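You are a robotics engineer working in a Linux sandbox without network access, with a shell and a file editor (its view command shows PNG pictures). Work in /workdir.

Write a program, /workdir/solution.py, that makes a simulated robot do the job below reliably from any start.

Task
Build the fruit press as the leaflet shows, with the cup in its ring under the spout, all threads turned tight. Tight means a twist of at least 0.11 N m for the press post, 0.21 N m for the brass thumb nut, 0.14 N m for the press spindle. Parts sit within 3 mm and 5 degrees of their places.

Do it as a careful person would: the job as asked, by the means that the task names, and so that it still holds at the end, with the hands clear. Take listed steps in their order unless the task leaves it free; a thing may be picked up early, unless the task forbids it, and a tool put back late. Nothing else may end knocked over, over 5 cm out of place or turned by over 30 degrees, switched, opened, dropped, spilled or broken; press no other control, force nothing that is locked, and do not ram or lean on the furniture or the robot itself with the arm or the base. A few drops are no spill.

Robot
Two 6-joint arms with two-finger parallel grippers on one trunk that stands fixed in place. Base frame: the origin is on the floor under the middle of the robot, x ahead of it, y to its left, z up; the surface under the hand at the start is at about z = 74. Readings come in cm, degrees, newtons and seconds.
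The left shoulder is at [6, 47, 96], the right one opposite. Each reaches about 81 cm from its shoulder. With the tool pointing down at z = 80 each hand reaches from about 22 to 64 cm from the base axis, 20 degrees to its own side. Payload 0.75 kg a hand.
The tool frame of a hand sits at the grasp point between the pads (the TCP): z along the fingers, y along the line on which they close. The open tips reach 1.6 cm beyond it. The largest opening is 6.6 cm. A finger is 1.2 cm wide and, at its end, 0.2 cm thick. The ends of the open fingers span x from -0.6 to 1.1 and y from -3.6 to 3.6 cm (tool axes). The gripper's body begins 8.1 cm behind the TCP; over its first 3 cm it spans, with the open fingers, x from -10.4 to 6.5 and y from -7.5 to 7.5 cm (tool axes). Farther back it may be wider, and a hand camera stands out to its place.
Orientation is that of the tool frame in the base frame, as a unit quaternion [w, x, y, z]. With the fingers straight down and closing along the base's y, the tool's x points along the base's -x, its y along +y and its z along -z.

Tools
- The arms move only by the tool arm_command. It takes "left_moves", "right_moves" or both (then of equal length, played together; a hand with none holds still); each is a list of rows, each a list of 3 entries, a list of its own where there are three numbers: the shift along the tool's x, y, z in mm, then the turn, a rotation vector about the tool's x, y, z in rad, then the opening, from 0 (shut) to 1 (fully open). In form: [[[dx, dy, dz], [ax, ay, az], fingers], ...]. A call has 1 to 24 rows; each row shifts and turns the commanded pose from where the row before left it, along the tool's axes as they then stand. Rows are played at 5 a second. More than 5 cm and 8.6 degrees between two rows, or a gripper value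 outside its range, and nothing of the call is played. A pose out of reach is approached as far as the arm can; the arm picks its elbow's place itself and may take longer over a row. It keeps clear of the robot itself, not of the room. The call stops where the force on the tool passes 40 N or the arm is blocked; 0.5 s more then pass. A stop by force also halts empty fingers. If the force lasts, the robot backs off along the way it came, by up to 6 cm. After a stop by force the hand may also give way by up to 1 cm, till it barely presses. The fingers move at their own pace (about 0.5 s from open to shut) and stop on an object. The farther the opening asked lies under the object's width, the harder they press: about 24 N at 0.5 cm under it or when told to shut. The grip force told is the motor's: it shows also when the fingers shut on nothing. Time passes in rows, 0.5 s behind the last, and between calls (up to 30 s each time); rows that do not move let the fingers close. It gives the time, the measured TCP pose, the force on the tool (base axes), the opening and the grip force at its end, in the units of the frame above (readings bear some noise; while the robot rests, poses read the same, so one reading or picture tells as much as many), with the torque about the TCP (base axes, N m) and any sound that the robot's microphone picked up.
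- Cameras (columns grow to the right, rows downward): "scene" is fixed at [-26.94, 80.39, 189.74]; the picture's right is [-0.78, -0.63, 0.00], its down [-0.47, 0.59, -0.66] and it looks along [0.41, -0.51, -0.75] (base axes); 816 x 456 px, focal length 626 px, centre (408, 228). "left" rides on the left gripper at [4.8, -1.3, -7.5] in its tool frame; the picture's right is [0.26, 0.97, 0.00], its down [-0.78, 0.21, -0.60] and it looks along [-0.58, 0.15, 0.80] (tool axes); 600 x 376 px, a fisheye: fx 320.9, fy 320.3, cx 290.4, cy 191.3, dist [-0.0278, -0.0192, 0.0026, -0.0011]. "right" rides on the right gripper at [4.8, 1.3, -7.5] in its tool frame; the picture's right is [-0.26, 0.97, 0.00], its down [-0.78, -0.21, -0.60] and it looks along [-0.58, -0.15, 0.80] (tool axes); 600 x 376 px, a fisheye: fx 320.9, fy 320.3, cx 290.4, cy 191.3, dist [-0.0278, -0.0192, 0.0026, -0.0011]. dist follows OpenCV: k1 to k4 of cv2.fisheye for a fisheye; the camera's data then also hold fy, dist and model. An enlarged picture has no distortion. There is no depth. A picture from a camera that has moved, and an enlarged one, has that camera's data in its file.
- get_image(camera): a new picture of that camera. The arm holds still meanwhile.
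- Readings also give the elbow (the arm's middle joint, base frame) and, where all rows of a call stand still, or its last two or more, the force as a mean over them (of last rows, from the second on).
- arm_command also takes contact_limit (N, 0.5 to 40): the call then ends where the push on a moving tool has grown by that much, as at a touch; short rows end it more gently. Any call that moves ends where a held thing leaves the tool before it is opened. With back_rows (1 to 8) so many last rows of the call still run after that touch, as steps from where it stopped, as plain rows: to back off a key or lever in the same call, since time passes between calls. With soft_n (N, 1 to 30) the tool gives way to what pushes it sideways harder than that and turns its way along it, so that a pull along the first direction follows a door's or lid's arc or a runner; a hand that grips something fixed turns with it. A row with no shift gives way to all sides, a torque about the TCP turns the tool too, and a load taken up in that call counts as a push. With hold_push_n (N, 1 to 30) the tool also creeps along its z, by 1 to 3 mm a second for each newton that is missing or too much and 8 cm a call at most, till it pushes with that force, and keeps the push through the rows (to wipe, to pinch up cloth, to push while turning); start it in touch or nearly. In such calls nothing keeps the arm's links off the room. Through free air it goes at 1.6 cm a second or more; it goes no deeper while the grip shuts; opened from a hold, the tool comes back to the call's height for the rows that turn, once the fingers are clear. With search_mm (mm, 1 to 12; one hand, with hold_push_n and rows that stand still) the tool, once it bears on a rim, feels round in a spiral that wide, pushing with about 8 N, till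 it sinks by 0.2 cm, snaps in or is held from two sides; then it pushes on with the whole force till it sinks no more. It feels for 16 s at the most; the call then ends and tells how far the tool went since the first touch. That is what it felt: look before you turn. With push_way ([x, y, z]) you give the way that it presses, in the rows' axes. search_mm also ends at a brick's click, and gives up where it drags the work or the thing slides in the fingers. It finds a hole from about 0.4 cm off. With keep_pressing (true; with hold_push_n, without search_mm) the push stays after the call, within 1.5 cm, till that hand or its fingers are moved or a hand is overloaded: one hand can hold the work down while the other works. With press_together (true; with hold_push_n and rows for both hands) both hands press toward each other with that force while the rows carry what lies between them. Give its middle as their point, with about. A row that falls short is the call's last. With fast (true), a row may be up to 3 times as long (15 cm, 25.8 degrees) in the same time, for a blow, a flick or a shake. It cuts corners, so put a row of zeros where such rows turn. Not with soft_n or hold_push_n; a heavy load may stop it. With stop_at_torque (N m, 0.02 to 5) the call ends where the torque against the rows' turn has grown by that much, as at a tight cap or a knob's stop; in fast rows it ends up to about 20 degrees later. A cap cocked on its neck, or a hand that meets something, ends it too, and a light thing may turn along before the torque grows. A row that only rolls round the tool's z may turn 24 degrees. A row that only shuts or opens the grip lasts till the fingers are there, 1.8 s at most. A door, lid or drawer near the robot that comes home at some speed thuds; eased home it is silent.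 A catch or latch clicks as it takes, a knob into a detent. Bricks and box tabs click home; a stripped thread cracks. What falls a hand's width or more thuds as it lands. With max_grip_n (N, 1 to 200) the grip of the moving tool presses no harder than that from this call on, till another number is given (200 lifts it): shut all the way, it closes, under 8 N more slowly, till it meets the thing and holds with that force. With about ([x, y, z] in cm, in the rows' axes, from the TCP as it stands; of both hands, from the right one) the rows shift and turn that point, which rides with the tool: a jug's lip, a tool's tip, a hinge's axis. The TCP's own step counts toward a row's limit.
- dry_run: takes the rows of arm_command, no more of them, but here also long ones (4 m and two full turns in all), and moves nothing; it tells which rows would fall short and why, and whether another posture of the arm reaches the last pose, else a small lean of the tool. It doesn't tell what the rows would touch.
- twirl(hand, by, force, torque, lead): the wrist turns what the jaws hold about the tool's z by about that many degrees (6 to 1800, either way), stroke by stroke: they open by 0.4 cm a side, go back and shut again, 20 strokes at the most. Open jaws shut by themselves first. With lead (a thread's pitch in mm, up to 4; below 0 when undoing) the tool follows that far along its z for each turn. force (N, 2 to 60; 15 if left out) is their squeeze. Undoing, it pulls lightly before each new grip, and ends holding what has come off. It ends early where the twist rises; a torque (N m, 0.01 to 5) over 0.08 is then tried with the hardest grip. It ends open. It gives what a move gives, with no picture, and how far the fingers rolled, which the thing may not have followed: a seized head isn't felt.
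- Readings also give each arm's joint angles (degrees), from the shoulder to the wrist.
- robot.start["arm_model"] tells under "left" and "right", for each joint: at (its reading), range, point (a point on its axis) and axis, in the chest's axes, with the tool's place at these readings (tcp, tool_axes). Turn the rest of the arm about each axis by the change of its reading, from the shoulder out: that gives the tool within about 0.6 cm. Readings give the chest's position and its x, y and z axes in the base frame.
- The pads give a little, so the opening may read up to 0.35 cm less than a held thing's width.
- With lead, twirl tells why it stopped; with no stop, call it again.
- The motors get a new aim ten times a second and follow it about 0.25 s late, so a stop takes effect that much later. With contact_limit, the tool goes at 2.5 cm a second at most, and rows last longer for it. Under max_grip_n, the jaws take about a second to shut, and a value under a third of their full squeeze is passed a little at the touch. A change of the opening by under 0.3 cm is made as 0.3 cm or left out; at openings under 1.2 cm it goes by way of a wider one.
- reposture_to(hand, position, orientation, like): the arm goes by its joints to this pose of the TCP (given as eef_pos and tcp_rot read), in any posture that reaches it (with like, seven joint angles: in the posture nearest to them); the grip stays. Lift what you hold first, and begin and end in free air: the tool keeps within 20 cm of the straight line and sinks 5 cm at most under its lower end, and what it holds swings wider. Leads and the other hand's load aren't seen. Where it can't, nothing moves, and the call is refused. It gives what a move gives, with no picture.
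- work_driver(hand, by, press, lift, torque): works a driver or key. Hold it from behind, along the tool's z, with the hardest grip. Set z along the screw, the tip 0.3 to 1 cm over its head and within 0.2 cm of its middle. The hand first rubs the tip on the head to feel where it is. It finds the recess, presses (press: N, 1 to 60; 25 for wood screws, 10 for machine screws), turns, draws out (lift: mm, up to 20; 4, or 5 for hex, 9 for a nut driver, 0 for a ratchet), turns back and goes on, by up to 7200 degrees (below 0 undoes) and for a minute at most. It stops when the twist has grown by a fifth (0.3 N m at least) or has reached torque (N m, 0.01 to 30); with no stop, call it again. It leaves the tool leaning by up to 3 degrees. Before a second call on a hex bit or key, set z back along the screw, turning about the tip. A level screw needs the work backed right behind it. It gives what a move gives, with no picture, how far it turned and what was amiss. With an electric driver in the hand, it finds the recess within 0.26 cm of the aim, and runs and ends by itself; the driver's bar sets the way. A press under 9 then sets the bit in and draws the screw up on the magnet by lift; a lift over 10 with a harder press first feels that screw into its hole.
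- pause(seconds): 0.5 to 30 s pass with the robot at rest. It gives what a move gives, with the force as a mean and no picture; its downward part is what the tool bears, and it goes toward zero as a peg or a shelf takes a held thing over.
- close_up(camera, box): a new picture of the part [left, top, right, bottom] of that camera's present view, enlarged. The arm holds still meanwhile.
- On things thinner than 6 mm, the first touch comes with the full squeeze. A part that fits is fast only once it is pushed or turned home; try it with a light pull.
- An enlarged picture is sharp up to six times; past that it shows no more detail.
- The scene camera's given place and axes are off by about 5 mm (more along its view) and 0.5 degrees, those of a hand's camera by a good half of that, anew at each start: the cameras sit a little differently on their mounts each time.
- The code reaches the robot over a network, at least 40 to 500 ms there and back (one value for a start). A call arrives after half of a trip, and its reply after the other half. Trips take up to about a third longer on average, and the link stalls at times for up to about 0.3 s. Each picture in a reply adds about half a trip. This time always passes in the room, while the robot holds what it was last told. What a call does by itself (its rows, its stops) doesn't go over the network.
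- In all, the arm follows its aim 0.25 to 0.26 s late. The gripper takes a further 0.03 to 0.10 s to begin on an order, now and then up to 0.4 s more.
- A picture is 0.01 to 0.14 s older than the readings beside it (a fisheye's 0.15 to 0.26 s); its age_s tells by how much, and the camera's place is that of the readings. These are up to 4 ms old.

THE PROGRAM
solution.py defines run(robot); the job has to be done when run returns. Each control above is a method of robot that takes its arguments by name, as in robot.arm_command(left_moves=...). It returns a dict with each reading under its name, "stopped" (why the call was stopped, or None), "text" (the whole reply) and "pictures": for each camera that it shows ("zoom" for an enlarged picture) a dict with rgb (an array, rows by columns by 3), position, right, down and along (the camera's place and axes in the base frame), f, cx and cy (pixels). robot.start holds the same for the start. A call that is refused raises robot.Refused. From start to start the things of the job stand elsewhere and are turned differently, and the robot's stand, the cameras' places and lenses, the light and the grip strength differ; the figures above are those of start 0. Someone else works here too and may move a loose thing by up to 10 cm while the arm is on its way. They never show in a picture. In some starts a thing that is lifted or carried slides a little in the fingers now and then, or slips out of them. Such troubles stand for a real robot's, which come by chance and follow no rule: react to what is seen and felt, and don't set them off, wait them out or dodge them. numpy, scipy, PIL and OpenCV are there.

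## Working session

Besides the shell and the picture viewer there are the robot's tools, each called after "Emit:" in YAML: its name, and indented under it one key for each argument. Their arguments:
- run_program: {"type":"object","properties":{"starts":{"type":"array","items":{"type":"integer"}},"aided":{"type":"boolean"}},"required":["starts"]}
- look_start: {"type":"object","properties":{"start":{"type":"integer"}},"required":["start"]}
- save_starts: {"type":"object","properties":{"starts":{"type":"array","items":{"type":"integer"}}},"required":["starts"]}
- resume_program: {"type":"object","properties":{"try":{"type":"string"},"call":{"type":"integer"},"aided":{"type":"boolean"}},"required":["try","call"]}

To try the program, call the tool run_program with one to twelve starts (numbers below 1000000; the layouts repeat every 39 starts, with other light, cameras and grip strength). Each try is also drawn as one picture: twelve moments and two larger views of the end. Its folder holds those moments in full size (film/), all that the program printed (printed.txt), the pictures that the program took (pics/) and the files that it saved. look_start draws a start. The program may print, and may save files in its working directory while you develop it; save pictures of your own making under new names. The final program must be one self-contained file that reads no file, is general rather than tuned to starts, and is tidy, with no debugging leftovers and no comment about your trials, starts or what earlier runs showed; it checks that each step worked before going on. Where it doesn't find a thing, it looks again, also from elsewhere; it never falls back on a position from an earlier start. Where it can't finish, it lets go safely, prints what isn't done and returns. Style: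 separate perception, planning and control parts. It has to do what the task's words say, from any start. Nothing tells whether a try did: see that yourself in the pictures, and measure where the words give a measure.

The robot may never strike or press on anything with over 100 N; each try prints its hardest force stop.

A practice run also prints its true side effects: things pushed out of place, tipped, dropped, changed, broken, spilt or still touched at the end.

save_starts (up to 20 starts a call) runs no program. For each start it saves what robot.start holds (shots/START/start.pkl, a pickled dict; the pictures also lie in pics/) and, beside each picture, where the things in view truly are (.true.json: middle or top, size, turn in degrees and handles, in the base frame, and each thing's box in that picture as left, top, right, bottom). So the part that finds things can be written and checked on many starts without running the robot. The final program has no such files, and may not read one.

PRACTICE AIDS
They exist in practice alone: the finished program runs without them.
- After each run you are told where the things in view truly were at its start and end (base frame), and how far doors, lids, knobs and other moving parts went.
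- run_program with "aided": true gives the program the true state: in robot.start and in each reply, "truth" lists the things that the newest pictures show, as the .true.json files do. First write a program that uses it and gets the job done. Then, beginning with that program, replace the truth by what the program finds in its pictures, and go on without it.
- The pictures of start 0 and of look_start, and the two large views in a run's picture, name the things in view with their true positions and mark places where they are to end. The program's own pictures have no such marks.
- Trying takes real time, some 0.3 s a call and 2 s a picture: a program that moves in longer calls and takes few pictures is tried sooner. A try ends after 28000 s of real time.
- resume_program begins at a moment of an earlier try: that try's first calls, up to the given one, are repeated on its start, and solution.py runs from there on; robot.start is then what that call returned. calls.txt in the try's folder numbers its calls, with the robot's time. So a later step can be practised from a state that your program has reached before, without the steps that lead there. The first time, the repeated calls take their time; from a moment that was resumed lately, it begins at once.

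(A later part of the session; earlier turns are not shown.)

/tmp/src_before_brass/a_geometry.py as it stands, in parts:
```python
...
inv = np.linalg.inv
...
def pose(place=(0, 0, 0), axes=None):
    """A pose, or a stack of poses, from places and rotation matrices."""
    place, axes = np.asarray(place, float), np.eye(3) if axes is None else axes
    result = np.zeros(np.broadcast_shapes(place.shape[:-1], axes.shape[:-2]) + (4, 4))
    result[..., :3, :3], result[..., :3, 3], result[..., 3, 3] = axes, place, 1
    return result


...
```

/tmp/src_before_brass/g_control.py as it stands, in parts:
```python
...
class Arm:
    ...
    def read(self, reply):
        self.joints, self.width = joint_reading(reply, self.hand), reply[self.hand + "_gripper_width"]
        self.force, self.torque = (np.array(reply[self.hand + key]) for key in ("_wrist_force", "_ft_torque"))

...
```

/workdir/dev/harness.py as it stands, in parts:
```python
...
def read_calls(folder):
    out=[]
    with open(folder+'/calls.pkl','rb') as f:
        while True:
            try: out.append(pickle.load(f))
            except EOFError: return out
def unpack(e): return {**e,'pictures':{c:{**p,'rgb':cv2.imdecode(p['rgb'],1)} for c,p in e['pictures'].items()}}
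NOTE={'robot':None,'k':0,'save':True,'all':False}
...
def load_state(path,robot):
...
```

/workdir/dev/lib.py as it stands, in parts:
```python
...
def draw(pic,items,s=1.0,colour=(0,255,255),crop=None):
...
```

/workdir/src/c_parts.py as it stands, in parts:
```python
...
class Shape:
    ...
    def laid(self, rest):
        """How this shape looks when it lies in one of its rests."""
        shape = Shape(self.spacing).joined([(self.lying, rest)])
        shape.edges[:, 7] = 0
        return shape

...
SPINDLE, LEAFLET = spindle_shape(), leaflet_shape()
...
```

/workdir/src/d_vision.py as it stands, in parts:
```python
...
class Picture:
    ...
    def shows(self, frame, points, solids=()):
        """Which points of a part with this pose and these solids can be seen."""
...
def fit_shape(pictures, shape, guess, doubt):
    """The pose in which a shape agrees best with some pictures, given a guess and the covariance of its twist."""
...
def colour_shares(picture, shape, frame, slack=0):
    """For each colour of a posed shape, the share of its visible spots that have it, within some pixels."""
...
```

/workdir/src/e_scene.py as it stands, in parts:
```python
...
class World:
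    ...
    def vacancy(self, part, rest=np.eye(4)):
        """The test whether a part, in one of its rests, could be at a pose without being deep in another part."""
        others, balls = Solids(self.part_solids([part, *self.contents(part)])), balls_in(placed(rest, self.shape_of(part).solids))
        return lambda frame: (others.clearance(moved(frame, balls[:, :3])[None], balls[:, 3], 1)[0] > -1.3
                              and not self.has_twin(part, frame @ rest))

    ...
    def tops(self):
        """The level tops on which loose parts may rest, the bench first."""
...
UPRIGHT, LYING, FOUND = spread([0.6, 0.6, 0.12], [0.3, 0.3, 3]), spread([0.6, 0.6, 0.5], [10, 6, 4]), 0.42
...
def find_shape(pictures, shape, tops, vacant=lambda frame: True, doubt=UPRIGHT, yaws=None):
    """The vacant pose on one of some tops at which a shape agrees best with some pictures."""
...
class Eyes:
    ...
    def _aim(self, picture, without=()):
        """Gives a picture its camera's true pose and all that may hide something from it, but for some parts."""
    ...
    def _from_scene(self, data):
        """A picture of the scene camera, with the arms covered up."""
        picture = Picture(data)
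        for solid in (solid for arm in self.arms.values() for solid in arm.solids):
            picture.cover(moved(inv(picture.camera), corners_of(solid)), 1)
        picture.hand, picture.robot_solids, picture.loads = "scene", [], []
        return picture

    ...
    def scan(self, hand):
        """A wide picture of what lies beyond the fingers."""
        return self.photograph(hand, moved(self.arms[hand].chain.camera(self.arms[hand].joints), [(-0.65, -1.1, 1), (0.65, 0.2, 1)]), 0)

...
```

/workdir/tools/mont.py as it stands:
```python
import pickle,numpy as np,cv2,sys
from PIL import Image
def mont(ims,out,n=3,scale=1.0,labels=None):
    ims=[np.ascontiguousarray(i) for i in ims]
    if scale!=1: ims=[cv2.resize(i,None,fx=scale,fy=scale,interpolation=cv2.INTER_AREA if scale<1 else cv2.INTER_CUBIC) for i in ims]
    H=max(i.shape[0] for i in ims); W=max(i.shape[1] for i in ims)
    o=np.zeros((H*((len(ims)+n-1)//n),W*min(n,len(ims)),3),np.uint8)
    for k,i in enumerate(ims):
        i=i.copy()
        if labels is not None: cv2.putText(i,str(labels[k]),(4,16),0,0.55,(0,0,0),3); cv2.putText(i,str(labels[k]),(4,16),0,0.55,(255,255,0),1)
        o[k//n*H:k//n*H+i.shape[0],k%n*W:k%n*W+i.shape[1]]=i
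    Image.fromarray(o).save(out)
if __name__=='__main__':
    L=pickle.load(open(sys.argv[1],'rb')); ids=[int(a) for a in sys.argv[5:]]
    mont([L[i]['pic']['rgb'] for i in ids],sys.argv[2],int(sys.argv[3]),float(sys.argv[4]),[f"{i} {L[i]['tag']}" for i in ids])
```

Emit:
run_program:
  starts: [182,192,162,173,180,178,175,156,168,166,161,167]
  aided: true

```text
start 182: the program ran to its end; ended at 2348 s after 1075 calls; force stops 0; side effects: none; picture: runs/043_start182/film.png
truly, at the start (base frame, cm): oak stave middle [57.2, 49.4, 79.7], turned -91.0 degrees; oak stave middle [57.1, 45.2, 79.7], turned -91.0 degrees; oak stave middle [57.0, 41.0, 79.7], turned -91.0 degrees; oak stave middle [57.0, 36.8, 79.7], turned -91.0 degrees; oak stave middle [56.9, 32.6, 79.7], turned -91.0 degrees; oak stave middle [62.8, 49.2, 79.7], turned -91.0 degrees; oak stave middle [62.7, 45.0, 79.7], turned -91.0 degrees; oak stave middle [62.6, 40.9, 79.7], turned -91.0 degrees; oak stave middle [62.6, 36.7, 79.7], turned -91.0 degrees; oak stave middle [62.5, 32.5, 79.7], turned -91.0 degrees; basket hoop middle [62.0, -22.7, 74.8], turned -176.0 degrees; pressing ram middle [39.2, 32.9, 79.6], turned 87.0 degrees; press yoke middle [36.9, -18.1, 75.0], turned -88.0 degrees; enamel juice cup middle [36.9, 51.4, 75.7], turned 149.0 degrees; press post middle [45.2, -10.2, 83.7], turned -90.0 degrees; brass thumb nut middle [45.2, -15.1, 77.5], turned -90.0 degrees
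truly, at the end (base frame, cm): oak stave middle [47.6, 5.2, 84.6], turned -126.0 degrees; oak stave middle [56.6, 8.2, 84.6], turned 162.0 degrees; oak stave middle [56.6, 11.8, 84.6], turned -162.0 degrees; oak stave middle [54.5, 14.8, 84.6], turned -126.0 degrees; oak stave middle [47.5, 14.7, 84.6], turned 125.0 degrees; oak stave middle [45.4, 11.8, 84.6], turned 161.0 degrees; oak stave middle [45.4, 8.1, 84.6], turned -162.0 degrees; oak stave middle [51.0, 15.9, 84.6], turned -90.0 degrees; oak stave middle [51.0, 4.1, 84.6], turned -90.0 degrees; basket hoop middle [51.1, 9.8, 88.9], turned 179.0 degrees; pressing ram middle [51.1, 9.9, 85.3], turned 106.0 degrees; press yoke middle [50.9, 10.0, 93.2], turned 90.0 degrees; enamel juice cup middle [38.7, 9.9, 76.9], turned -145.0 degrees; press post middle [51.0, 20.8, 87.9], turned -145.0 degrees; brass thumb nut middle [51.0, 20.8, 94.6], turned -96.0 degrees; press post middle [51.0, -0.8, 87.9], turned -99.0 degrees
survey 150; s54 59; s18 29; s-18 39; s-54 32; s-90 47; s-126 36; s-162 38; s162 32; s126 42; s90 32; hoop 43; ram 49; leftpost 298; rightpost 291; yoke 92; leftnut 340; rightnut 308; spindle 275;  STOP 1041 held thing left tool; ; 
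 FAIL cup 1041 Again: the cup has left the fingers.
cup 46; 
calls 1075 cpu 106

start 192: the program ran to its end; ended at 2459 s after 1100 calls; force stops 0; side effects: none; picture: runs/043_start192/film.png
truly, at the start (base frame, cm): oak stave middle [35.0, 41.0, 79.7], turned -91.0 degrees; oak stave middle [35.0, 36.8, 79.7], turned -91.0 degrees; oak stave middle [34.9, 32.6, 79.7], turned -91.0 degrees; oak stave middle [34.8, 28.4, 79.7], turned -91.0 degrees; oak stave middle [34.7, 24.2, 79.7], turned -91.0 degrees; oak stave middle [40.6, 40.9, 79.7], turned -91.0 degrees; oak stave middle [40.6, 36.7, 79.7], turned -91.0 degrees; oak stave middle [40.5, 32.5, 79.7], turned -91.0 degrees; oak stave middle [40.4, 28.3, 79.7], turned -91.0 degrees; oak stave middle [40.3, 24.1, 79.7], turned -91.0 degrees; basket hoop middle [51.8, -29.4, 74.8], turned 164.0 degrees; pressing ram middle [62.9, 10.0, 79.6], turned 149.0 degrees; press yoke middle [23.5, -23.2, 75.0], turned -89.0 degrees; enamel juice cup middle [25.0, 37.2, 75.7], turned -167.0 degrees; press post middle [37.1, -13.0, 83.7], turned -95.0 degrees; brass thumb nut middle [36.7, -17.9, 77.5], turned -95.0 degrees
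truly, at the end (base frame, cm): oak stave middle [35.3, 3.2, 84.6], turned -162.0 degrees; oak stave middle [41.0, -0.9, 84.6], turned 90.0 degrees; oak stave middle [44.5, 0.2, 84.6], turned 126.0 degrees; oak stave middle [46.7, 6.8, 84.6], turned -162.0 degrees; oak stave middle [44.5, 9.8, 84.6], turned 54.0 degrees; oak stave middle [41.0, 10.9, 84.6], turned 90.0 degrees; oak stave middle [37.5, 9.8, 84.6], turned 126.0 degrees; oak stave middle [35.4, 6.8, 84.6], turned -18.0 degrees; oak stave middle [37.5, 0.2, 84.6], turned 54.0 degrees; oak stave middle [46.6, 3.2, 84.6], turned -18.0 degrees; basket hoop middle [40.9, 5.0, 88.9], turned 180.0 degrees; pressing ram middle [41.1, 4.9, 85.3], turned 168.0 degrees; press yoke middle [41.0, 5.1, 93.2], turned -90.0 degrees; enamel juice cup middle [28.8, 4.9, 76.9], turned -68.0 degrees; press post middle [41.0, 15.8, 87.9], turned -94.0 degrees; brass thumb nut middle [41.0, 15.8, 94.6], turned -14.0 degrees
survey 147; s54 67; s18 36; s-18 36; s-54 53; s-90 40; s-126 33; s-162 38; s162 30; s126 38; s90 42; hoop 33; ram 40;  STOP 331 held thing left tool; ;  HEARD 331 thud; 
 FAIL leftpost 331 Again: the post 1 has left the fingers.
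leftpost 312; rightpost 339; yoke 97; leftnut 283; rightnut 360; spindle 310; cup 49; 
calls 1100 cpu 106

start 162: the program ran to its end; ended at 2775 s after 1102 calls; force stops 0; side effects: none; picture: runs/043_start162/film.png
truly, at the start (base frame, cm): oak stave middle [45.2, 36.4, 79.7], turned -90.0 degrees; oak stave middle [45.2, 32.2, 79.7], turned -90.0 degrees; oak stave middle [45.2, 28.0, 79.7], turned -90.0 degrees; oak stave middle [45.2, 23.8, 79.7], turned -90.0 degrees; oak stave middle [45.2, 19.6, 79.7], turned -90.0 degrees; oak stave middle [50.8, 36.4, 79.7], turned -90.0 degrees; oak stave middle [50.8, 32.2, 79.7], turned -90.0 degrees; oak stave middle [50.8, 28.0, 79.7], turned -90.0 degrees; oak stave middle [50.8, 23.8, 79.7], turned -90.0 degrees; oak stave middle [50.8, 19.6, 79.7], turned -90.0 degrees; basket hoop middle [58.6, -24.8, 74.8], turned 113.0 degrees; pressing ram middle [34.1, 23.9, 79.6], turned 51.0 degrees; press yoke middle [29.5, -33.8, 75.0], turned -86.0 degrees; enamel juice cup middle [65.9, 34.9, 75.7], turned -21.0 degrees; press post middle [37.8, -19.4, 83.7], turned -78.0 degrees; brass thumb nut middle [38.8, -24.2, 77.5], turned -78.0 degrees
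truly, at the end (base frame, cm): oak stave middle [46.0, -5.9, 84.6], turned -90.0 degrees; oak stave middle [49.5, -4.8, 84.6], turned -54.0 degrees; oak stave middle [51.6, -1.9, 84.6], turned 162.0 degrees; oak stave middle [51.6, 1.8, 84.6], turned -162.0 degrees; oak stave middle [49.5, 4.8, 84.6], turned -126.0 degrees; oak stave middle [46.1, 5.9, 84.6], turned -90.0 degrees; oak stave middle [42.6, 4.8, 84.6], turned -54.0 degrees; oak stave middle [40.4, 1.8, 84.6], turned 162.0 degrees; oak stave middle [40.4, -1.9, 84.6], turned -162.0 degrees; oak stave middle [42.5, -4.8, 84.6], turned -126.0 degrees; basket hoop middle [45.9, 0.0, 88.9], turned -180.0 degrees; pressing ram middle [46.0, -0.1, 85.3], turned -10.0 degrees; press yoke middle [46.0, 0.1, 93.2], turned 90.0 degrees; enamel juice cup middle [33.9, 0.0, 76.9], turned -4.0 degrees; press post middle [46.0, -10.8, 87.9], turned 67.0 degrees; brass thumb nut middle [46.0, 10.8, 94.6], turned -159.0 degrees
survey 156; s54 73; s18 46; s-18 82; s-54 79; s-90 59; s-126 45; s-162 52; s162 48; s126 38; s90 42; hoop 45; ram 48; leftpost 351; rightpost 327; yoke 55;  STOP 720 torque grew by amount ; leftnut 360; rightnut 417; spindle 327; cup 79; 
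calls 1102 cpu 105

start 173: the program ran to its end; ended at 2552 s after 1200 calls; force stops 0; side effects: none; picture: runs/043_start173/film.png
truly, at the start (base frame, cm): oak stave middle [55.8, 46.2, 79.7], turned -63.0 degrees; oak stave middle [57.7, 42.5, 79.7], turned -63.0 degrees; oak stave middle [59.6, 38.7, 79.7], turned -63.0 degrees; oak stave middle [61.5, 35.0, 79.7], turned -63.0 degrees; oak stave middle [63.4, 31.2, 79.7], turned -63.0 degrees; oak stave middle [60.8, 48.7, 79.7], turned -63.0 degrees; oak stave middle [62.7, 45.0, 79.7], turned -63.0 degrees; oak stave middle [64.6, 41.2, 79.7], turned -63.0 degrees; oak stave middle [66.5, 37.5, 79.7], turned -63.0 degrees; oak stave middle [68.4, 33.7, 79.7], turned -63.0 degrees; basket hoop middle [63.9, -17.0, 74.8], turned -173.0 degrees; pressing ram middle [44.9, 37.2, 79.6], turned -170.0 degrees; press yoke middle [38.0, -9.2, 75.0], turned 91.0 degrees; enamel juice cup middle [47.2, 49.2, 75.7], turned -24.0 degrees; press post middle [48.5, -9.5, 83.7], turned -90.0 degrees; brass thumb nut middle [48.5, -14.4, 77.5], turned -90.0 degrees
truly, at the end (base frame, cm): oak stave middle [52.5, 5.2, 84.6], turned -126.0 degrees; oak stave middle [59.5, 5.2, 84.6], turned -54.0 degrees; oak stave middle [61.6, 8.2, 84.6], turned -18.0 degrees; oak stave middle [61.6, 11.8, 84.6], turned -162.0 degrees; oak stave middle [59.5, 14.8, 84.6], turned -126.0 degrees; oak stave middle [52.6, 14.8, 84.6], turned -54.0 degrees; oak stave middle [50.4, 11.8, 84.6], turned 162.0 degrees; oak stave middle [50.4, 8.2, 84.6], turned -162.0 degrees; oak stave middle [56.0, 15.9, 84.6], turned -90.0 degrees; oak stave middle [56.0, 4.1, 84.6], turned -90.0 degrees; basket hoop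 middle [56.0, 9.9, 88.9], turned 0.0 degrees; pressing ram middle [56.2, 10.1, 85.3], turned -19.0 degrees; press yoke middle [56.0, 10.0, 93.2], turned 90.0 degrees; enamel juice cup middle [43.9, 9.9, 76.9], turned -41.0 degrees; press post middle [56.0, 20.8, 87.9], turned -151.0 degrees; brass thumb nut middle [56.0, 20.8, 94.6], turned 167.0 degrees
survey 138; s54 58; s18 37; s-18 30; s-54 28; s-90 33; s-126 33; s-162 42; s162 50; s126 30; s90 30; hoop 69; ram 51; leftpost 316; rightpost 341; yoke 65; leftnut 360; rightnut 422; spindle 312; 
 FAIL cup 1166 Again: the cup has to be found again: the fingers missed it.
cup 52; 
calls 1200 cpu 111

start 180: the program ran to its end; ended at 2632 s after 1301 calls; force stops 0; side effects: none; picture: runs/043_start180/film.png
truly, at the start (base frame, cm): oak stave middle [54.7, 49.5, 79.7], turned -84.0 degrees; oak stave middle [55.1, 45.3, 79.7], turned -84.0 degrees; oak stave middle [55.5, 41.2, 79.7], turned -84.0 degrees; oak stave middle [55.9, 37.0, 79.7], turned -84.0 degrees; oak stave middle [56.3, 32.8, 79.7], turned -84.0 degrees; oak stave middle [60.2, 50.1, 79.7], turned -84.0 degrees; oak stave middle [60.7, 45.9, 79.7], turned -84.0 degrees; oak stave middle [61.1, 41.7, 79.7], turned -84.0 degrees; oak stave middle [61.5, 37.5, 79.7], turned -84.0 degrees; oak stave middle [61.9, 33.3, 79.7], turned -84.0 degrees; basket hoop middle [61.7, -16.0, 74.8], turned 0.0 degrees; pressing ram middle [44.4, 34.6, 79.6], turned -97.0 degrees; press yoke middle [37.7, -23.3, 75.0], turned -90.0 degrees; enamel juice cup middle [77.1, 33.4, 75.7], turned -178.0 degrees; press post middle [47.6, -10.2, 83.7], turned -88.0 degrees; brass thumb nut middle [47.7, -15.1, 77.5], turned -88.0 degrees
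truly, at the end (base frame, cm): oak stave middle [50.4, 8.1, 84.6], turned 18.0 degrees; oak stave middle [52.6, 5.2, 84.6], turned -126.0 degrees; oak stave middle [59.5, 5.2, 84.6], turned -54.0 degrees; oak stave middle [61.6, 8.1, 84.6], turned -18.0 degrees; oak stave middle [59.5, 14.8, 84.6], turned -126.0 degrees; oak stave middle [56.1, 15.9, 84.6], turned -90.0 degrees; oak stave middle [52.6, 14.8, 84.6], turned -54.0 degrees; oak stave middle [50.4, 11.8, 84.6], turned 162.0 degrees; oak stave middle [56.0, 4.1, 84.6], turned -90.0 degrees; oak stave middle [61.6, 11.8, 84.6], turned -162.0 degrees; basket hoop middle [55.9, 9.9, 88.9], turned -180.0 degrees; pressing ram middle [56.1, 9.9, 85.3], turned 81.0 degrees; press yoke middle [56.1, 10.1, 93.2], turned 90.0 degrees; enamel juice cup middle [43.8, 10.1, 76.9], turned -180.0 degrees; press post middle [56.0, 20.8, 87.9], turned -2.0 degrees; brass thumb nut middle [56.0, 20.8, 94.6], turned -102.0 degrees
survey 147; s54 40; s18 31; s-18 57; s-54 56; s-90 45; s-126 26; s-162 33; s162 30; s126 36; s90 31; hoop 64;  STOP 374 held thing left tool; ; 
 FAIL ram 374 Again: the ram has left the fingers.
ram 51; leftpost 327; rightpost 335; yoke 83; leftnut 353;  STOP 1008 torque grew by amount ; rightnut 433;  STOP 1270 arm was blocked (hand ; spindle 327; cup 39; 
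calls 1301 cpu 129

start 178: the program ran to its end; ended at 2469 s after 1218 calls; force stops 0; side effects: none; picture: runs/043_start178/film.png
truly, at the start (base frame, cm): oak stave middle [63.8, 33.8, 79.7], turned -113.0 degrees; oak stave middle [62.2, 29.9, 79.7], turned -113.0 degrees; oak stave middle [60.6, 26.1, 79.7], turned -113.0 degrees; oak stave middle [59.0, 22.2, 79.7], turned -113.0 degrees; oak stave middle [57.4, 18.3, 79.7], turned -113.0 degrees; oak stave middle [69.0, 31.7, 79.7], turned -113.0 degrees; oak stave middle [67.4, 27.8, 79.7], turned -113.0 degrees; oak stave middle [65.8, 23.9, 79.7], turned -113.0 degrees; oak stave middle [64.2, 20.0, 79.7], turned -113.0 degrees; oak stave middle [62.6, 16.2, 79.7], turned -113.0 degrees; basket hoop middle [66.7, -32.7, 74.8], turned 22.0 degrees; pressing ram middle [44.4, 17.0, 79.6], turned -34.0 degrees; press yoke middle [42.6, -38.2, 75.0], turned -90.0 degrees; enamel juice cup middle [47.8, 33.7, 75.7], turned 170.0 degrees; press post middle [49.3, -28.4, 83.7], turned -86.0 degrees; brass thumb nut middle [49.7, -33.3, 77.5], turned -86.0 degrees
truly, at the end (base frame, cm): 
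survey 156; s54 66; s18 64; s-18 81; s-54 68; s-90 68; s-126 150; s-162 35; s162 66; s126 70; s90 27; hoop 34; ram 42; leftpost 253; rightpost 278; yoke 44; leftnut 316; rightnut 278; spindle 301; cup 37; 
calls 1218 cpu 112

start 175: the program ran to its end; ended at 2408 s after 1195 calls; force stops 0; side effects: none; picture: runs/043_start175/film.png
truly, at the start (base frame, cm): oak stave middle [57.6, 30.8, 79.7], turned -89.0 degrees; oak stave middle [57.7, 26.6, 79.7], turned -89.0 degrees; oak stave middle [57.8, 22.4, 79.7], turned -89.0 degrees; oak stave middle [57.9, 18.2, 79.7], turned -89.0 degrees; oak stave middle [58.0, 14.0, 79.7], turned -89.0 degrees; oak stave middle [63.2, 30.9, 79.7], turned -89.0 degrees; oak stave middle [63.3, 26.7, 79.7], turned -89.0 degrees; oak stave middle [63.4, 22.5, 79.7], turned -89.0 degrees; oak stave middle [63.5, 18.3, 79.7], turned -89.0 degrees; oak stave middle [63.6, 14.1, 79.7], turned -89.0 degrees; basket hoop middle [60.6, -27.3, 74.8], turned 92.0 degrees; pressing ram middle [36.5, 21.4, 79.6], turned -88.0 degrees; press yoke middle [34.5, -48.9, 75.0], turned 77.0 degrees; enamel juice cup middle [39.4, 39.0, 75.7], turned -65.0 degrees; press post middle [44.2, -24.5, 83.7], turned -89.0 degrees; brass thumb nut middle [44.2, -29.4, 77.5], turned -89.0 degrees
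truly, at the end (base frame, cm): oak stave middle [51.0, -10.9, 84.6], turned 90.0 degrees; oak stave middle [54.5, -9.7, 84.6], turned 126.0 degrees; oak stave middle [56.6, -3.2, 84.6], turned -162.0 degrees; oak stave middle [47.5, -0.2, 84.6], turned -54.0 degrees; oak stave middle [51.0, 0.9, 84.6], turned -90.0 degrees; oak stave middle [45.4, -3.2, 84.6], turned 161.0 degrees; oak stave middle [45.4, -6.8, 84.6], turned -162.0 degrees; oak stave middle [47.5, -9.8, 84.6], turned -126.0 degrees; basket hoop middle [51.0, -5.0, 88.9], turned 180.0 degrees; pressing ram middle [51.0, -5.1, 85.3], turned 13.0 degrees; press yoke middle [51.0, -5.0, 93.2], turned 90.0 degrees; enamel juice cup middle [38.8, -5.0, 76.9], turned -5.0 degrees; press post middle [51.0, 5.8, 87.9], turned 23.0 degrees; brass thumb nut middle [51.0, -15.8, 94.6], turned 101.0 degrees; press post middle [51.0, -15.8, 87.9], turned 40.0 degrees; brass thumb nut middle [51.0, 5.8, 94.6], turned 7.0 degrees
survey 129; s54 46; s18 98; s-18 75; s-54 82; s-90 84; s-126 45; s-162 30; s162 46; s126 38; s90 35; hoop 42; ram 44; leftpost 299; rightpost 237; yoke 37; leftnut 356; rightnut 297; spindle 245; cup 60; 
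calls 1195 cpu 119

start 156: the program ran to its end; ended at 1475 s after 703 calls; force stops 0; side effects: none; picture: runs/043_start156/film.png
truly, at the start (base frame, cm): oak stave middle [44.0, 48.4, 79.7], turned -76.0 degrees; oak stave middle [45.1, 44.3, 79.7], turned -76.0 degrees; oak stave middle [46.1, 40.3, 79.7], turned -76.0 degrees; oak stave middle [47.2, 36.2, 79.7], turned -76.0 degrees; oak stave middle [48.2, 32.1, 79.7], turned -76.0 degrees; oak stave middle [49.5, 49.8, 79.7], turned -76.0 degrees; oak stave middle [50.5, 45.7, 79.7], turned -76.0 degrees; oak stave middle [51.5, 41.7, 79.7], turned -76.0 degrees; oak stave middle [52.6, 37.6, 79.7], turned -76.0 degrees; oak stave middle [53.6, 33.5, 79.7], turned -76.0 degrees; basket hoop middle [51.3, -21.3, 74.8], turned 102.0 degrees; pressing ram middle [30.8, 37.5, 79.6], turned -67.0 degrees; press yoke middle [25.4, -22.2, 75.0], turned -88.0 degrees; enamel juice cup middle [33.9, 51.6, 75.7], turned -143.0 degrees; press post middle [33.6, -12.8, 83.7], turned -89.0 degrees; brass thumb nut middle [33.7, -17.7, 77.5], turned -89.0 degrees
truly, at the end (base frame, cm): oak stave middle [37.6, 5.2, 84.6], turned -126.0 degrees; oak stave middle [41.0, 4.1, 84.6], turned -90.0 degrees; oak stave middle [44.4, 5.2, 84.6], turned -54.0 degrees; oak stave middle [46.6, 11.9, 84.6], turned -162.0 degrees; oak stave middle [44.5, 14.8, 84.6], turned 54.0 degrees; oak stave middle [41.0, 15.9, 84.6], turned 90.0 degrees; oak stave middle [37.5, 14.7, 84.6], turned 126.0 degrees; oak stave middle [35.4, 11.8, 84.6], turned 162.0 degrees; oak stave middle [35.3, 8.2, 84.6], turned 18.0 degrees; oak stave middle [46.6, 8.2, 84.6], turned -18.0 degrees; basket hoop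 middle [40.9, 10.0, 88.9], turned 179.0 degrees; pressing ram middle [41.1, 10.0, 85.3], turned -67.0 degrees; press yoke middle [26.1, -10.8, 75.4], turned -96.0 degrees; enamel juice cup middle [33.9, 51.6, 75.7], turned -143.0 degrees; press post middle [41.0, 20.8, 87.9], turned -160.0 degrees; brass thumb nut middle [34.4, -18.6, 77.5], turned -110.0 degrees
survey 142; s54 57; s18 56; s-18 39; s-54 44; s-90 33; s-126 34; s-162 44; s162 37; s126 36; s90 50; hoop 53; ram 41; leftpost 266; rightpost 261;  STOP 599 held thing left tool; ; 
 FAIL yoke 599 Again: the yoke has left the fingers.

 FAIL yoke 610 Again: the yoke has to be found again: it is no longer where it was.

 FAIL yoke 639 Again: the yoke is not found.

 FAIL yoke 665 Again: the yoke is not found.

 FAIL yoke 691 Again: the yoke is not found.

 FAIL yoke 698 Not done, since the yoke has to be found again: it is no longer where it was: yoke, left nut, right nut, spindle, cup.

calls 703 cpu 115

start 168: the program ran to its end; ended at 2388 s after 1155 calls; force stops 0; side effects: none; picture: runs/043_start168/film.png
truly, at the start (base frame, cm): oak stave middle [50.9, 46.6, 79.7], turned -74.0 degrees; oak stave middle [52.0, 42.6, 79.7], turned -74.0 degrees; oak stave middle [53.2, 38.6, 79.7], turned -74.0 degrees; oak stave middle [54.4, 34.5, 79.7], turned -74.0 degrees; oak stave middle [55.6, 30.5, 79.7], turned -74.0 degrees; oak stave middle [56.2, 48.2, 79.7], turned -74.0 degrees; oak stave middle [57.4, 44.2, 79.7], turned -74.0 degrees; oak stave middle [58.6, 40.1, 79.7], turned -74.0 degrees; oak stave middle [59.8, 36.1, 79.7], turned -74.0 degrees; oak stave middle [60.9, 32.1, 79.7], turned -74.0 degrees; basket hoop middle [51.0, -20.3, 74.8], turned -16.0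 degrees; pressing ram middle [37.9, 35.0, 79.6], turned -8.0 degrees; press yoke middle [26.8, -27.6, 75.0], turned 91.0 degrees; enamel juice cup middle [36.7, 53.7, 75.7], turned 80.0 degrees; press post middle [35.0, -8.9, 83.7], turned -88.0 degrees; brass thumb nut middle [35.1, -13.8, 77.5], turned -88.0 degrees
truly, at the end (base frame, cm): oak stave middle [51.6, 8.2, 84.6], turned -18.0 degrees; oak stave middle [46.0, 4.2, 84.6], turned 90.0 degrees; oak stave middle [49.5, 5.2, 84.6], turned -54.0 degrees; oak stave middle [51.6, 11.8, 84.6], turned 18.0 degrees; oak stave middle [49.5, 14.8, 84.6], turned 54.0 degrees; oak stave middle [46.1, 15.9, 84.6], turned 90.0 degrees; oak stave middle [42.5, 14.8, 84.6], turned -54.0 degrees; oak stave middle [40.4, 11.8, 84.6], turned -18.0 degrees; oak stave middle [42.7, 5.3, 84.6], turned 54.0 degrees; oak stave middle [40.4, 8.2, 84.6], turned 18.0 degrees; basket hoop middle [46.2, 10.2, 88.9], turned -1.0 degrees; pressing ram middle [46.0, 10.1, 85.3], turned 43.0 degrees; press yoke middle [46.0, 10.1, 93.2], turned -90.0 degrees; enamel juice cup middle [33.8, 10.0, 76.9], turned 150.0 degrees; press post middle [46.0, 20.8, 87.9], turned -31.0 degrees; brass thumb nut middle [46.0, 20.8, 94.6], turned -24.0 degrees
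survey 131; s54 63; s18 35; s-18 31; s-54 35; s-90 35; s-126 33; s-162 33; s162 36; s126 33; s90 38; hoop 33; ram 47; leftpost 287; rightpost 330; yoke 60; leftnut 339; rightnut 387; spindle 321; cup 47; 
calls 1155 cpu 110

start 166: the program ran to its end; ended at 2475 s after 1120 calls; force stops 0; side effects: none; picture: runs/043_start166/film.png
truly, at the start (base frame, cm): oak stave middle [41.8, 52.6, 79.7], turned -92.0 degrees; oak stave middle [41.7, 48.4, 79.7], turned -92.0 degrees; oak stave middle [41.6, 44.2, 79.7], turned -92.0 degrees; oak stave middle [41.5, 40.0, 79.7], turned -92.0 degrees; oak stave middle [41.4, 35.8, 79.7], turned -92.0 degrees; oak stave middle [47.4, 52.4, 79.7], turned -92.0 degrees; oak stave middle [47.3, 48.2, 79.7], turned -92.0 degrees; oak stave middle [47.2, 44.1, 79.7], turned -92.0 degrees; oak stave middle [47.1, 39.9, 79.7], turned -92.0 degrees; oak stave middle [47.0, 35.7, 79.7], turned -92.0 degrees; basket hoop middle [52.9, -22.1, 74.8], turned 93.0 degrees; pressing ram middle [29.0, 48.9, 79.6], turned 115.0 degrees; press yoke middle [29.9, -27.1, 75.0], turned 89.0 degrees; enamel juice cup middle [55.8, 63.8, 75.7], turned -102.0 degrees; press post middle [37.3, -7.6, 83.7], turned -93.0 degrees; brass thumb nut middle [37.1, -12.5, 77.5], turned -93.0 degrees
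truly, at the end (base frame, cm): oak stave middle [46.0, 9.1, 84.6], turned -90.0 degrees; oak stave middle [49.5, 10.2, 84.6], turned 125.0 degrees; oak stave middle [51.6, 13.2, 84.6], turned 162.0 degrees; oak stave middle [51.6, 16.8, 84.6], turned 18.0 degrees; oak stave middle [49.4, 19.8, 84.6], turned -126.0 degrees; oak stave middle [46.0, 20.9, 84.6], turned 90.0 degrees; oak stave middle [42.6, 19.8, 84.6], turned 126.0 degrees; oak stave middle [40.4, 16.9, 84.6], turned 162.0 degrees; oak stave middle [40.4, 13.2, 84.6], turned -162.0 degrees; oak stave middle [42.6, 10.2, 84.6], turned -126.0 degrees; basket hoop middle [46.0, 15.0, 88.9], turned -179.0 degrees; pressing ram middle [46.0, 14.9, 85.3], turned -174.0 degrees; press yoke middle [45.9, 15.0, 93.2], turned -90.0 degrees; enamel juice cup middle [33.7, 14.9, 76.9], turned 18.0 degrees; press post middle [46.0, 25.8, 87.9], turned -30.0 degrees; brass thumb nut middle [46.0, 25.8, 94.6], turned -39.0 degrees
survey 136; s54 48; s18 36; s-18 39; s-54 43; s-90 34; s-126 27; s-162 32; s162 30; s126 36; s90 43; hoop 60; ram 39; leftpost 275; rightpost 294; yoke 97; leftnut 398; rightnut 292; spindle 393; cup 48; 
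calls 1120 cpu 142

start 161: the program ran to its end; ended at 441 s after 209 calls; force stops 0; side effects: none; picture: runs/043_start161/film.png
truly, at the start (base frame, cm): oak stave middle [55.1, 40.2, 79.7], turned -113.0 degrees; oak stave middle [53.4, 36.4, 79.7], turned -113.0 degrees; oak stave middle [51.8, 32.5, 79.7], turned -113.0 degrees; oak stave middle [50.1, 28.6, 79.7], turned -113.0 degrees; oak stave middle [48.4, 24.8, 79.7], turned -113.0 degrees; oak stave middle [60.2, 38.0, 79.7], turned -113.0 degrees; oak stave middle [58.6, 34.2, 79.7], turned -113.0 degrees; oak stave middle [56.9, 30.3, 79.7], turned -113.0 degrees; oak stave middle [55.3, 26.4, 79.7], turned -113.0 degrees; oak stave middle [53.6, 22.6, 79.7], turned -113.0 degrees; basket hoop middle [60.4, -24.2, 74.8], turned 15.0 degrees; pressing ram middle [37.5, 20.5, 79.6], turned 14.0 degrees; press yoke middle [35.3, -28.5, 75.0], turned -91.0 degrees; enamel juice cup middle [40.6, 37.7, 75.7], turned -3.0 degrees; press post middle [44.6, -20.5, 83.7], turned -96.0 degrees; brass thumb nut middle [44.1, -25.4, 77.5], turned -96.0 degrees
truly, at the end (base frame, cm): oak stave middle [55.1, 40.2, 79.7], turned -113.0 degrees; oak stave middle [53.4, 36.4, 79.7], turned -113.0 degrees; oak stave middle [51.8, 32.5, 79.7], turned -113.0 degrees; oak stave middle [50.1, 28.6, 79.7], turned -113.0 degrees; oak stave middle [48.4, 24.8, 79.7], turned -113.0 degrees; oak stave middle [60.2, 38.0, 79.7], turned -113.0 degrees; oak stave middle [58.6, 34.2, 79.7], turned -113.0 degrees; oak stave middle [56.9, 30.3, 79.7], turned -113.0 degrees; oak stave middle [55.3, 26.4, 79.7], turned -113.0 degrees; oak stave middle [53.6, 22.6, 79.7], turned -113.0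 degrees; basket hoop middle [60.4, -24.2, 74.8], turned 15.0 degrees; pressing ram middle [37.5, 20.5, 79.6], turned 14.0 degrees; press yoke middle [35.3, -28.5, 75.0], turned -91.0 degrees; enamel juice cup middle [40.6, 37.7, 75.7], turned -3.0 degrees; press post middle [44.6, -20.5, 83.7], turned -96.0 degrees; brass thumb nut middle [44.1, -25.4, 77.5], turned -96.0 degrees

 FAIL survey 99 Again: the spindle is not found.

 FAIL survey 154 Again: the spindle is not found.

 FAIL survey 209 Not done, since the spindle is not found: stave at 54 degrees, stave at 18 degrees, stave at -18 degrees, stave at -54 degrees, stave at -90 degrees, stave at -126 degrees, stave at -162 degrees, stave at 162 degrees, stave at 126 degrees, stave at 90 degrees, hoop, ram, left post, right post, yoke, left nut, right nut, spindle, cup.

calls 209 cpu 87

start 167: the program ran to its end; ended at 2266 s after 1106 calls; force stops 0; side effects: none; picture: runs/043_start167/film.png
truly, at the start (base frame, cm): oak stave middle [55.2, 42.2, 79.7], turned -88.0 degrees; oak stave middle [55.3, 38.0, 79.7], turned -88.0 degrees; oak stave middle [55.4, 33.8, 79.7], turned -88.0 degrees; oak stave middle [55.6, 29.6, 79.7], turned -88.0 degrees; oak stave middle [55.7, 25.4, 79.7], turned -88.0 degrees; oak stave middle [60.7, 42.4, 79.7], turned -88.0 degrees; oak stave middle [60.9, 38.2, 79.7], turned -88.0 degrees; oak stave middle [61.0, 34.0, 79.7], turned -88.0 degrees; oak stave middle [61.1, 29.8, 79.7], turned -88.0 degrees; oak stave middle [61.3, 25.6, 79.7], turned -88.0 degrees; basket hoop middle [68.6, -26.4, 74.8], turned 105.0 degrees; pressing ram middle [43.6, 39.4, 79.6], turned -154.0 degrees; press yoke middle [38.9, -31.8, 75.0], turned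 -96.0 degrees; enamel juice cup middle [71.3, 30.0, 75.7], turned 21.0 degrees; press post middle [49.7, -13.9, 83.7], turned -96.0 degrees; brass thumb nut middle [49.2, -18.8, 77.5], turned -96.0 degrees
truly, at the end (base frame, cm): oak stave middle [56.0, 10.9, 84.6], turned -90.0 degrees; oak stave middle [59.5, 0.2, 84.6], turned -54.0 degrees; oak stave middle [61.6, 3.1, 84.6], turned -18.0 degrees; oak stave middle [61.6, 6.8, 84.6], turned -162.0 degrees; oak stave middle [59.5, 9.8, 84.6], turned -126.0 degrees; oak stave middle [52.6, 9.8, 84.6], turned -54.0 degrees; oak stave middle [50.4, 6.8, 84.6], turned 162.0 degrees; oak stave middle [50.4, 3.1, 84.6], turned -162.0 degrees; oak stave middle [52.5, 0.2, 84.6], turned -126.0 degrees; oak stave middle [56.0, -0.9, 84.6], turned -90.0 degrees; basket hoop middle [55.9, 5.1, 88.9], turned -180.0 degrees; pressing ram middle [56.1, 4.9, 85.3], turned -44.0 degrees; press yoke middle [56.0, 5.0, 93.2], turned 90.0 degrees; enamel juice cup middle [43.8, 5.1, 76.9], turned 32.0 degrees; press post middle [56.0, 15.8, 87.9], turned -179.0 degrees; brass thumb nut middle [56.0, 15.8, 94.6], turned -97.0 degrees
survey 153; s54 58; s18 28; s-18 32; s-54 60; s-90 37; s-126 43; s-162 55; s162 51; s126 33; s90 23; hoop 34; ram 42; leftpost 279; rightpost 262; yoke 72; leftnut 295; rightnut 299;  STOP 1069 arm was blocked (hand ; spindle 329; cup 49; 
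calls 1106 cpu 107
```

```bash
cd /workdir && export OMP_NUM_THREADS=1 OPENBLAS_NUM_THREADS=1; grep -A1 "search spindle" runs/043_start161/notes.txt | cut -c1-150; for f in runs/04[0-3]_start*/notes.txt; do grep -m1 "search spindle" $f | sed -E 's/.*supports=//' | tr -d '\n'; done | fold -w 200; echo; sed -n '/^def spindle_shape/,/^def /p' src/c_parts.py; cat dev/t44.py
```

```text
[70] search spindle supports=[0.06 0.32]
[70] found at=[ 54.25 -12.21  75.33] yaw=-59.66 lean=93.85
[99] search spindle supports=[0.05 0.29]
[99] found at=[ 54.22 -12.22  75.66] yaw=-60.19 lean=95.46
--
[125] search spindle supports=[0.08 0.29]
[125] found at=[ 54.24 -12.21  75.32] yaw=-59.24 lean=93.75
[154] search spindle supports=[0.07 0.31]
[154] found at=[ 54.18 -12.18  75.44] yaw=-59.62 lean=93.85
--
[180] search spindle supports=[0.07 0.34]
[180] found at=[ 54.29 -12.11  75.41] yaw=-59.53 lean=94.26
[209] search spindle supports=[0.06 0.31]
[209] found at=[ 54.22 -12.09  75.64] yaw=-59.14 lean=96.13
[0.15 0.57] at=[61.22  3.92 74.18] yaw=-57.22 lean=84.65[0.05 0.47] at=[ 29.07 -10.73  73.94] yaw=-175.94 lean=83.30[0.07 0.61] at=[ 49.04 -43.77  74.19] yaw=168.36 lean=83.70[0.06 0.58] at=[ 47.45 -4
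2.24  73.93] yaw=160.39 lean=83.30[0.08 0.54] at=[48.54 -9.44 74.15] yaw=86.60 lean=85.78[0.06 0.44] at=[67.93  6.92 74.51] yaw=-168.09 lean=87.17[0.06 0.48] at=[ 54.12 -40.16  73.84] yaw=-46.44 lean=
79.86[0.07 0.46] at=[ 57.47 -52.74  74.37] yaw=-156.94 lean=84.29[0.06 0.54] at=[ 30.26 -46.83  74.58] yaw=134.89 lean=85.28[0.06 0.42] at=[ 42.87 -37.07  73.87] yaw=84.47 lean=83.58[0.18 0.5 ] at=[ 3
5.04 -48.63  74.59] yaw=51.61 lean=92.74[0.07 0.47] at=[35.07 -4.13 74.49] yaw=-14.18 lean=87.94[0.08 0.58][0.08 0.53][0.05 0.54][0.07 0.54][0.05 0.56][0.59 0.23][0.67 0.21][0.07 0.53][0.07 0.46][0.06
 0.56][0.07 0.5 ][0.06 0.6 ][0.06 0.45][0.06 0.62][0.06 0.56][0.06 0.55][0.07 0.62][0.68 0.27][0.07 0.51][0.66 0.25][0.06 0.51][0.07 0.5 ][0.06 0.39][0.26 0.54][0.15 0.55][0.06 0.32][0.31 0.55][0.06 0
.57][0.09 0.52][0.07 0.53][0.07 0.49][0.06 0.49][0.69 0.21][0.05 0.48][0.68 0.25][0.08 0.52]
def spindle_shape(shine=0):
    """With shine, the metal is taken to be brighter than the shade that surrounds it on the bench."""
    shape = Shape(0.4, 180, weight=0.8, least_support=0.37)
    shape.side(0.68, (0.15, 6.9), sign=shine)
    shape.circle(0.48, 0)
    shape.side(1.29, (6.95, 9.05), sign=-shine)
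    for z in (6.9, 9.1):
        shape.circle(1.17, z)
    for side in (1, -1):
        shape.side(0.49, (1.3, 4.13), frame=shift(z=BAR_HEIGHT) @ turn("y", side * 90), sign=shine)
        shape.circle(0.42, 4.17, frame=shift(z=BAR_HEIGHT) @ turn("y", side * 90))
    for z in (7.5, 8.5):
        shape.paint("dark", [(x, 0) for x in both(0.6)], z)
    if shine:
        shape.paint("metal", [(x, 0) for x in (*both(2.4), *both(3.4))], BAR_HEIGHT)
        shape.spots += [("metal", z * UP) for z in (1, 2.5, 4, 5.5)]
        return shape
    shape.grip(2.6, (0, 0, BAR_HEIGHT + 0.15), np.arange(-30, 31, 15), TOP_TILTS, 1.1)
    for z, cost in ((5.4, 0.7), (4.0, 1.2), (2.6, 2.5)):
        shape.grip(1.4, (0, 0, z), np.arange(0, 180, 15), ALL_TILTS, 0.45, cost)
    shape.grip(1.0, (0, 0, 3.0), np.arange(0, 180, 15), ALL_TILTS, 0.4, 3.0, shift(z=BAR_HEIGHT) @ turn("y", 90))
    shape.lying, shape.rests = spindle_shape(shine=1), [shift(-5, 0, 0.65) @ turn("y", 85) @ turn("z", 90)]
    shape.stance = shape.rests[0]
    return shape


def leaflet_shape():
exec(open('/workdir/dev/lib.py').read())
NOTE['save']=False
# survey detection on recorded surveys (state after survey + its pictures)
for path in sorted(sum((glob.glob('/workdir/runs/'+a+'/state/*survey*') for a in sys.argv[1:]),[])):
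    f=os.path.dirname(os.path.dirname(path)); n=int(os.path.basename(path).split('_')[0]); job=load_state(path,None); W=job.world
    log=read_calls(f); pics=[]; last=None; scene=0
    for i,(name,kw,e) in enumerate(log[:n]):
        if 'left_joint angles' in e: last=e
        if name=='close_up':
            h=kw['camera']; scene+=h=='scene'
            if not scene or (h=='scene' and scene==1): continue
            for a in job.arms.values(): a.read(last)
            class R:
                def close_up(s,**k): return unpack(e)
            job.eyes.robot=R()
            if h=='scene': p=job.eyes._from_scene(unpack(e)['pictures']['zoom']); p.anchored=inv(job.eyes.press_in_scene)@p.stated
            else: p=job.eyes.scan(h)
            pics.append(p)
    was={p.name:p.pose for p in W.loose}; W.surveyed=False; sup={}; t=time.process_time(); out=[]
    def note(*w,**k):
        if w[0]=='search': sup[w[1]]=k['supports'].max()
    for p in W.loose: W.put(p,None)
    for p in W.loose:
        W.put(p,job.eyes.search(p,pics)); q=was[p.name]
        s='%.2f'%sup[p.name]
        if (p.pose is None)!=(q is None): s+='(%s %s)'%(p.name,'NONE' if p.pose is None else 'new')
        elif q is not None and norm((p.pose-q)[:3,3])>.4: s+='(%s moved %.1f)'%(p.name,norm((p.pose-q)[:3,3]))
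        out.append(s)
    print(f[-11:],len(pics),'%.0fs'%(time.process_time()-t),*out,flush=True)
```

```bash
cd /workdir && sed -n '/^def fit_shape/,/^class Calibration/p' src/d_vision.py | grep -v "^$" | head -150
```

```text
def fit_shape(pictures, shape, guess, doubt):
    """The pose in which a shape agrees best with some pictures, given a guess and the covariance of its twist."""
    prior = inv(doubt)
    def merit(fit):
        twist = to_twist(inv(guess) @ fit.pose)
        return fit.support - twist @ prior @ twist / 250
    fits = []
    for twist in likely_twists(pictures, shape, guess, doubt, 3):
        if not fits or max(fit.support for fit in fits) < 0.8:
            fits.append(refine(pictures, shape, guess, prior, guess @ from_twist(twist)))
    return max(fits, key=merit)
def colour_shares(picture, shape, frame, slack=0):
    """For each colour of a posed shape, the share of its visible spots that have it, within some pixels."""
    points, shares = np.array([point for _, point in shape.spots]), {}
    pixels = picture.pixels(moved(inv(picture.camera) @ frame, points)).round().astype(int)
    for (colour, _), (x, y), shown in zip(shape.spots, pixels, picture.shows(frame, points)):
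        if shown:
            patch = picture.colours[colour][max(0, y - slack):y + slack + 1, max(0, x - slack):x + slack + 1]
            shares.setdefault(colour, []).append(patch.max() / 255)
    return {colour: np.mean(values) for colour, values in shares.items()}
def likely_places(picture, shape, area, yaws=None, level=TABLE, cell=0.3, count=4):
    """Poses at which an upright shape may stand in the area (middle, half sizes), judged by key edges and colours.
    The picture is laid flat at each height that matters, so that moving the shape only shifts its pattern."""
    keys = shape.keys[np.linspace(0, len(shape.keys) - 1, min(len(shape.keys), 110)).astype(int)]
    spots = np.array([point for _, point in shape.spots])
    border = int(norm(np.vstack([keys[:, :2], spots[:, :2]]), axis=1).max() / cell) + 2
    middle, half = np.asarray(area[0][:2]), (np.ones(2) * area[1] / cell).astype(int)
    x, y = np.meshgrid(*(middle[i] + cell * np.arange(-half[i] - border, half[i] + border + 1) for i in (0, 1)))
    soft = cv2.GaussianBlur(picture.rgb, (0, 0), max(0.5, 0.45 * cell * picture.focal / norm(picture.camera[:3, 3] - [*middle, level])))
    layers = {}
    def layer(z):
        if z not in layers:
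            at = picture.pixels(moved(inv(picture.camera), np.stack([x, y, 0 * x + level + z], -1))).astype(np.float32)
            hidden = cv2.dilate(cv2.remap(picture.covered, at, None, cv2.INTER_NEAREST, borderValue=1), np.ones((3, 3)))
            flat = cv2.remap(soft, at, None, cv2.INTER_LINEAR).astype(np.float32)
            slopes = cv2.Sobel(flat, -1, 1, 0) / 8, cv2.Sobel(flat, -1, 0, 1) / 8
            across = [np.abs(slopes[1] * math.cos(a) - slopes[0] * math.sin(a)).max(2) for a in np.arange(8) * np.pi / 8]
            maps = {k: cv2.GaussianBlur((across[k] - across[k - 4]) / (across[k] + across[k - 4] + 4), (0, 0), 0.6)
                    for k in range(8)}
            maps.update({name: cv2.remap(picture.colours[name], at, None, cv2.INTER_LINEAR) / np.float32(255) - 0.7
                         for name in {name for name, _ in shape.spots}})
            layers[z] = {name: np.where(hidden, np.float32(0), values) for name, values in maps.items()}
        return layers[z]
    yaws = (np.arange(0, shape.period, 4.0) if shape.period else [0.0]) if yaws is None else yaws
    scores = np.zeros((len(yaws), 2 * half[1] + 1, 2 * half[0] + 1), np.float32)
    for score, yaw in zip(scores, yaws):
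        ways = np.round((np.degrees(np.arctan2(keys[:, 4], keys[:, 3])) + yaw) / 22.5).astype(int) % 8
        for points, names in ((keys[:, :3], ways), (spots, [name for name, _ in shape.spots])):
            total = np.zeros_like(score)
            for (u, v), z, name in zip(np.round(moved(turn("z", yaw), points)[:, :2] / cell).astype(int) + border,
                                       np.round(points[:, 2] * 2) / 2, names):
                total += layer(z)[name][v:v + score.shape[0], u:u + score.shape[1]]
            score += total / len(points)
    best, turned, places = scores.max(0), scores.argmax(0), []
    for _ in range(count):
        v, u = np.unravel_index(best.argmax(), best.shape)
        if best[v, u] > 0:
            places.append((best[v, u], standing(*(middle + cell * ([u, v] - half)), level, yaws[turned[v, u]])))
        cv2.circle(best, (int(u), int(v)), int(1.5 / cell), -1.0, -1)
    return places
def fisheye_slopes(lens, pixels):
    """The directions, as slopes against the camera's axis, in which pixels of a hand's camera look."""
    plain = (pixels - [lens["cx"], lens["cy"]]) / [lens["f"], lens["fy"]]
    bent = angle = norm(plain, axis=-1, keepdims=True) + 1e-9
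    for _ in range(6):
        angle = bent / np.polyval([*lens["dist"][::-1], 1], angle ** 2)
    return plain / bent * np.tan(angle)
class Zoom:
    """Chooses the box of a hand's camera whose enlargement, the square round its corners, holds a given field."""
    def __init__(self, lens):
        height, width = lens["rgb"].shape[:2]
        columns = [span for span in itertools.combinations(range(0, width + 1, 20), 2) if span[1] - span[0] >= 80]
        rows = [span for span in itertools.combinations(range(0, height + 1, 25), 2) if span[1] - span[0] >= 50]
        self.boxes = np.array([(left, top, right, bottom) for left, right in columns for top, bottom in rows])
        slopes = fisheye_slopes(lens, self.boxes[:, [[0, 1], [2, 1], [0, 3], [2, 3]]])
        self.middles, self.halves = (slopes.min(1) + slopes.max(1)) / 2, np.ptp(slopes, axis=1).max(1) / 2
    def box_for(self, points, margin):
        slopes = (points[:, :2] / points[:, 2:].clip(0.3)).clip(-2, 2)
        needed = np.maximum(self.middles - slopes.min(0), slopes.max(0) - self.middles).max(1) + margin
        return self.boxes[(self.halves + 8 * (needed - self.halves).clip(0)).argmin()].tolist()
Sighting = namedtuple("Sighting", "hand joints press whitening")
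class Calibration:
```

```bash
cd /workdir && export OMP_NUM_THREADS=1 OPENBLAS_NUM_THREADS=1 && cat > dev/survey_lib.py <<'E'
exec(open('/workdir/dev/lib.py').read())
NOTE['save']=False
def survey_pictures(path):
    f=os.path.dirname(os.path.dirname(path)); n=int(os.path.basename(path).split('_')[0]); job=load_state(path,None); W=job.world
    log=read_calls(f); pics=[]; last=None; scene=0
    for i,(name,kw,e) in enumerate(log[:min(n,71)]):
        if 'left_joint angles' in e: last=e
        if name=='close_up':
            h=kw['camera']; scene+=h=='scene'
            if not scene or (h=='scene' and scene==1): continue
            for a in job.arms.values(): a.read(last)
            class R:
                def close_up(s,**k): return unpack(e)
            job.eyes.robot=R()
            if h=='scene': p=job.eyes._from_scene(unpack(e)['pictures']['zoom']); p.anchored=inv(job.eyes.press_in_scene)@p.stated
            else: p=job.eyes.scan(h)
            pics.append(p)
    return job,pics
E
cat > dev/t103.py <<'E'
exec(open('/workdir/dev/survey_lib.py').read())
job,pics=survey_pictures('/workdir/runs/043_start161/state/99_stucksurvey.pkl'); W=job.world; part=W.spindle
pics=[job.eyes._aim(p,[part]) for p in pics]; rest=SPINDLE.rests[0]; sh=SPINDLE.laid(rest)
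f=find_shape(pics,sh,W.tops(),W.vacancy(part,rest),LYING); print(f.support,f.pose[:3,3])
ims=[]
for p in pics:
    if p.shows(f.pose,sh.edges[:,:3]).sum()>10:
        fit=fit_shape([p],sh,f.pose,LYING); print(p.hand,fit.support,fit.seen,len(sh.edges),colour_shares(p,sh,fit.pose)); ims.append(draw(p,[(sh,fit.pose)],2.5,crop=450))
cv2.imwrite('/tmp/m.png',np.hstack(ims)[...,::-1])
E
python dev/t103.py
```

```text
0.31759137182860675 [ 49.92 -14.39  73.95]
left 0.5115699885488015 84 66 {'dark': np.float64(0.5754901960784313), 'metal': np.float64(0.6032679738562091)}
right 0.6208490947153514 100 66 {'dark': np.float64(1.0), 'metal': np.float64(0.3869281045751634)}
right 0.5186955445482266 100 66 {'dark': np.float64(1.0), 'metal': np.float64(0.30049019607843136)}
scene 0.4018309656209813 110 66 {'dark': np.float64(1.0), 'metal': np.float64(0.10441176470588236)}
```

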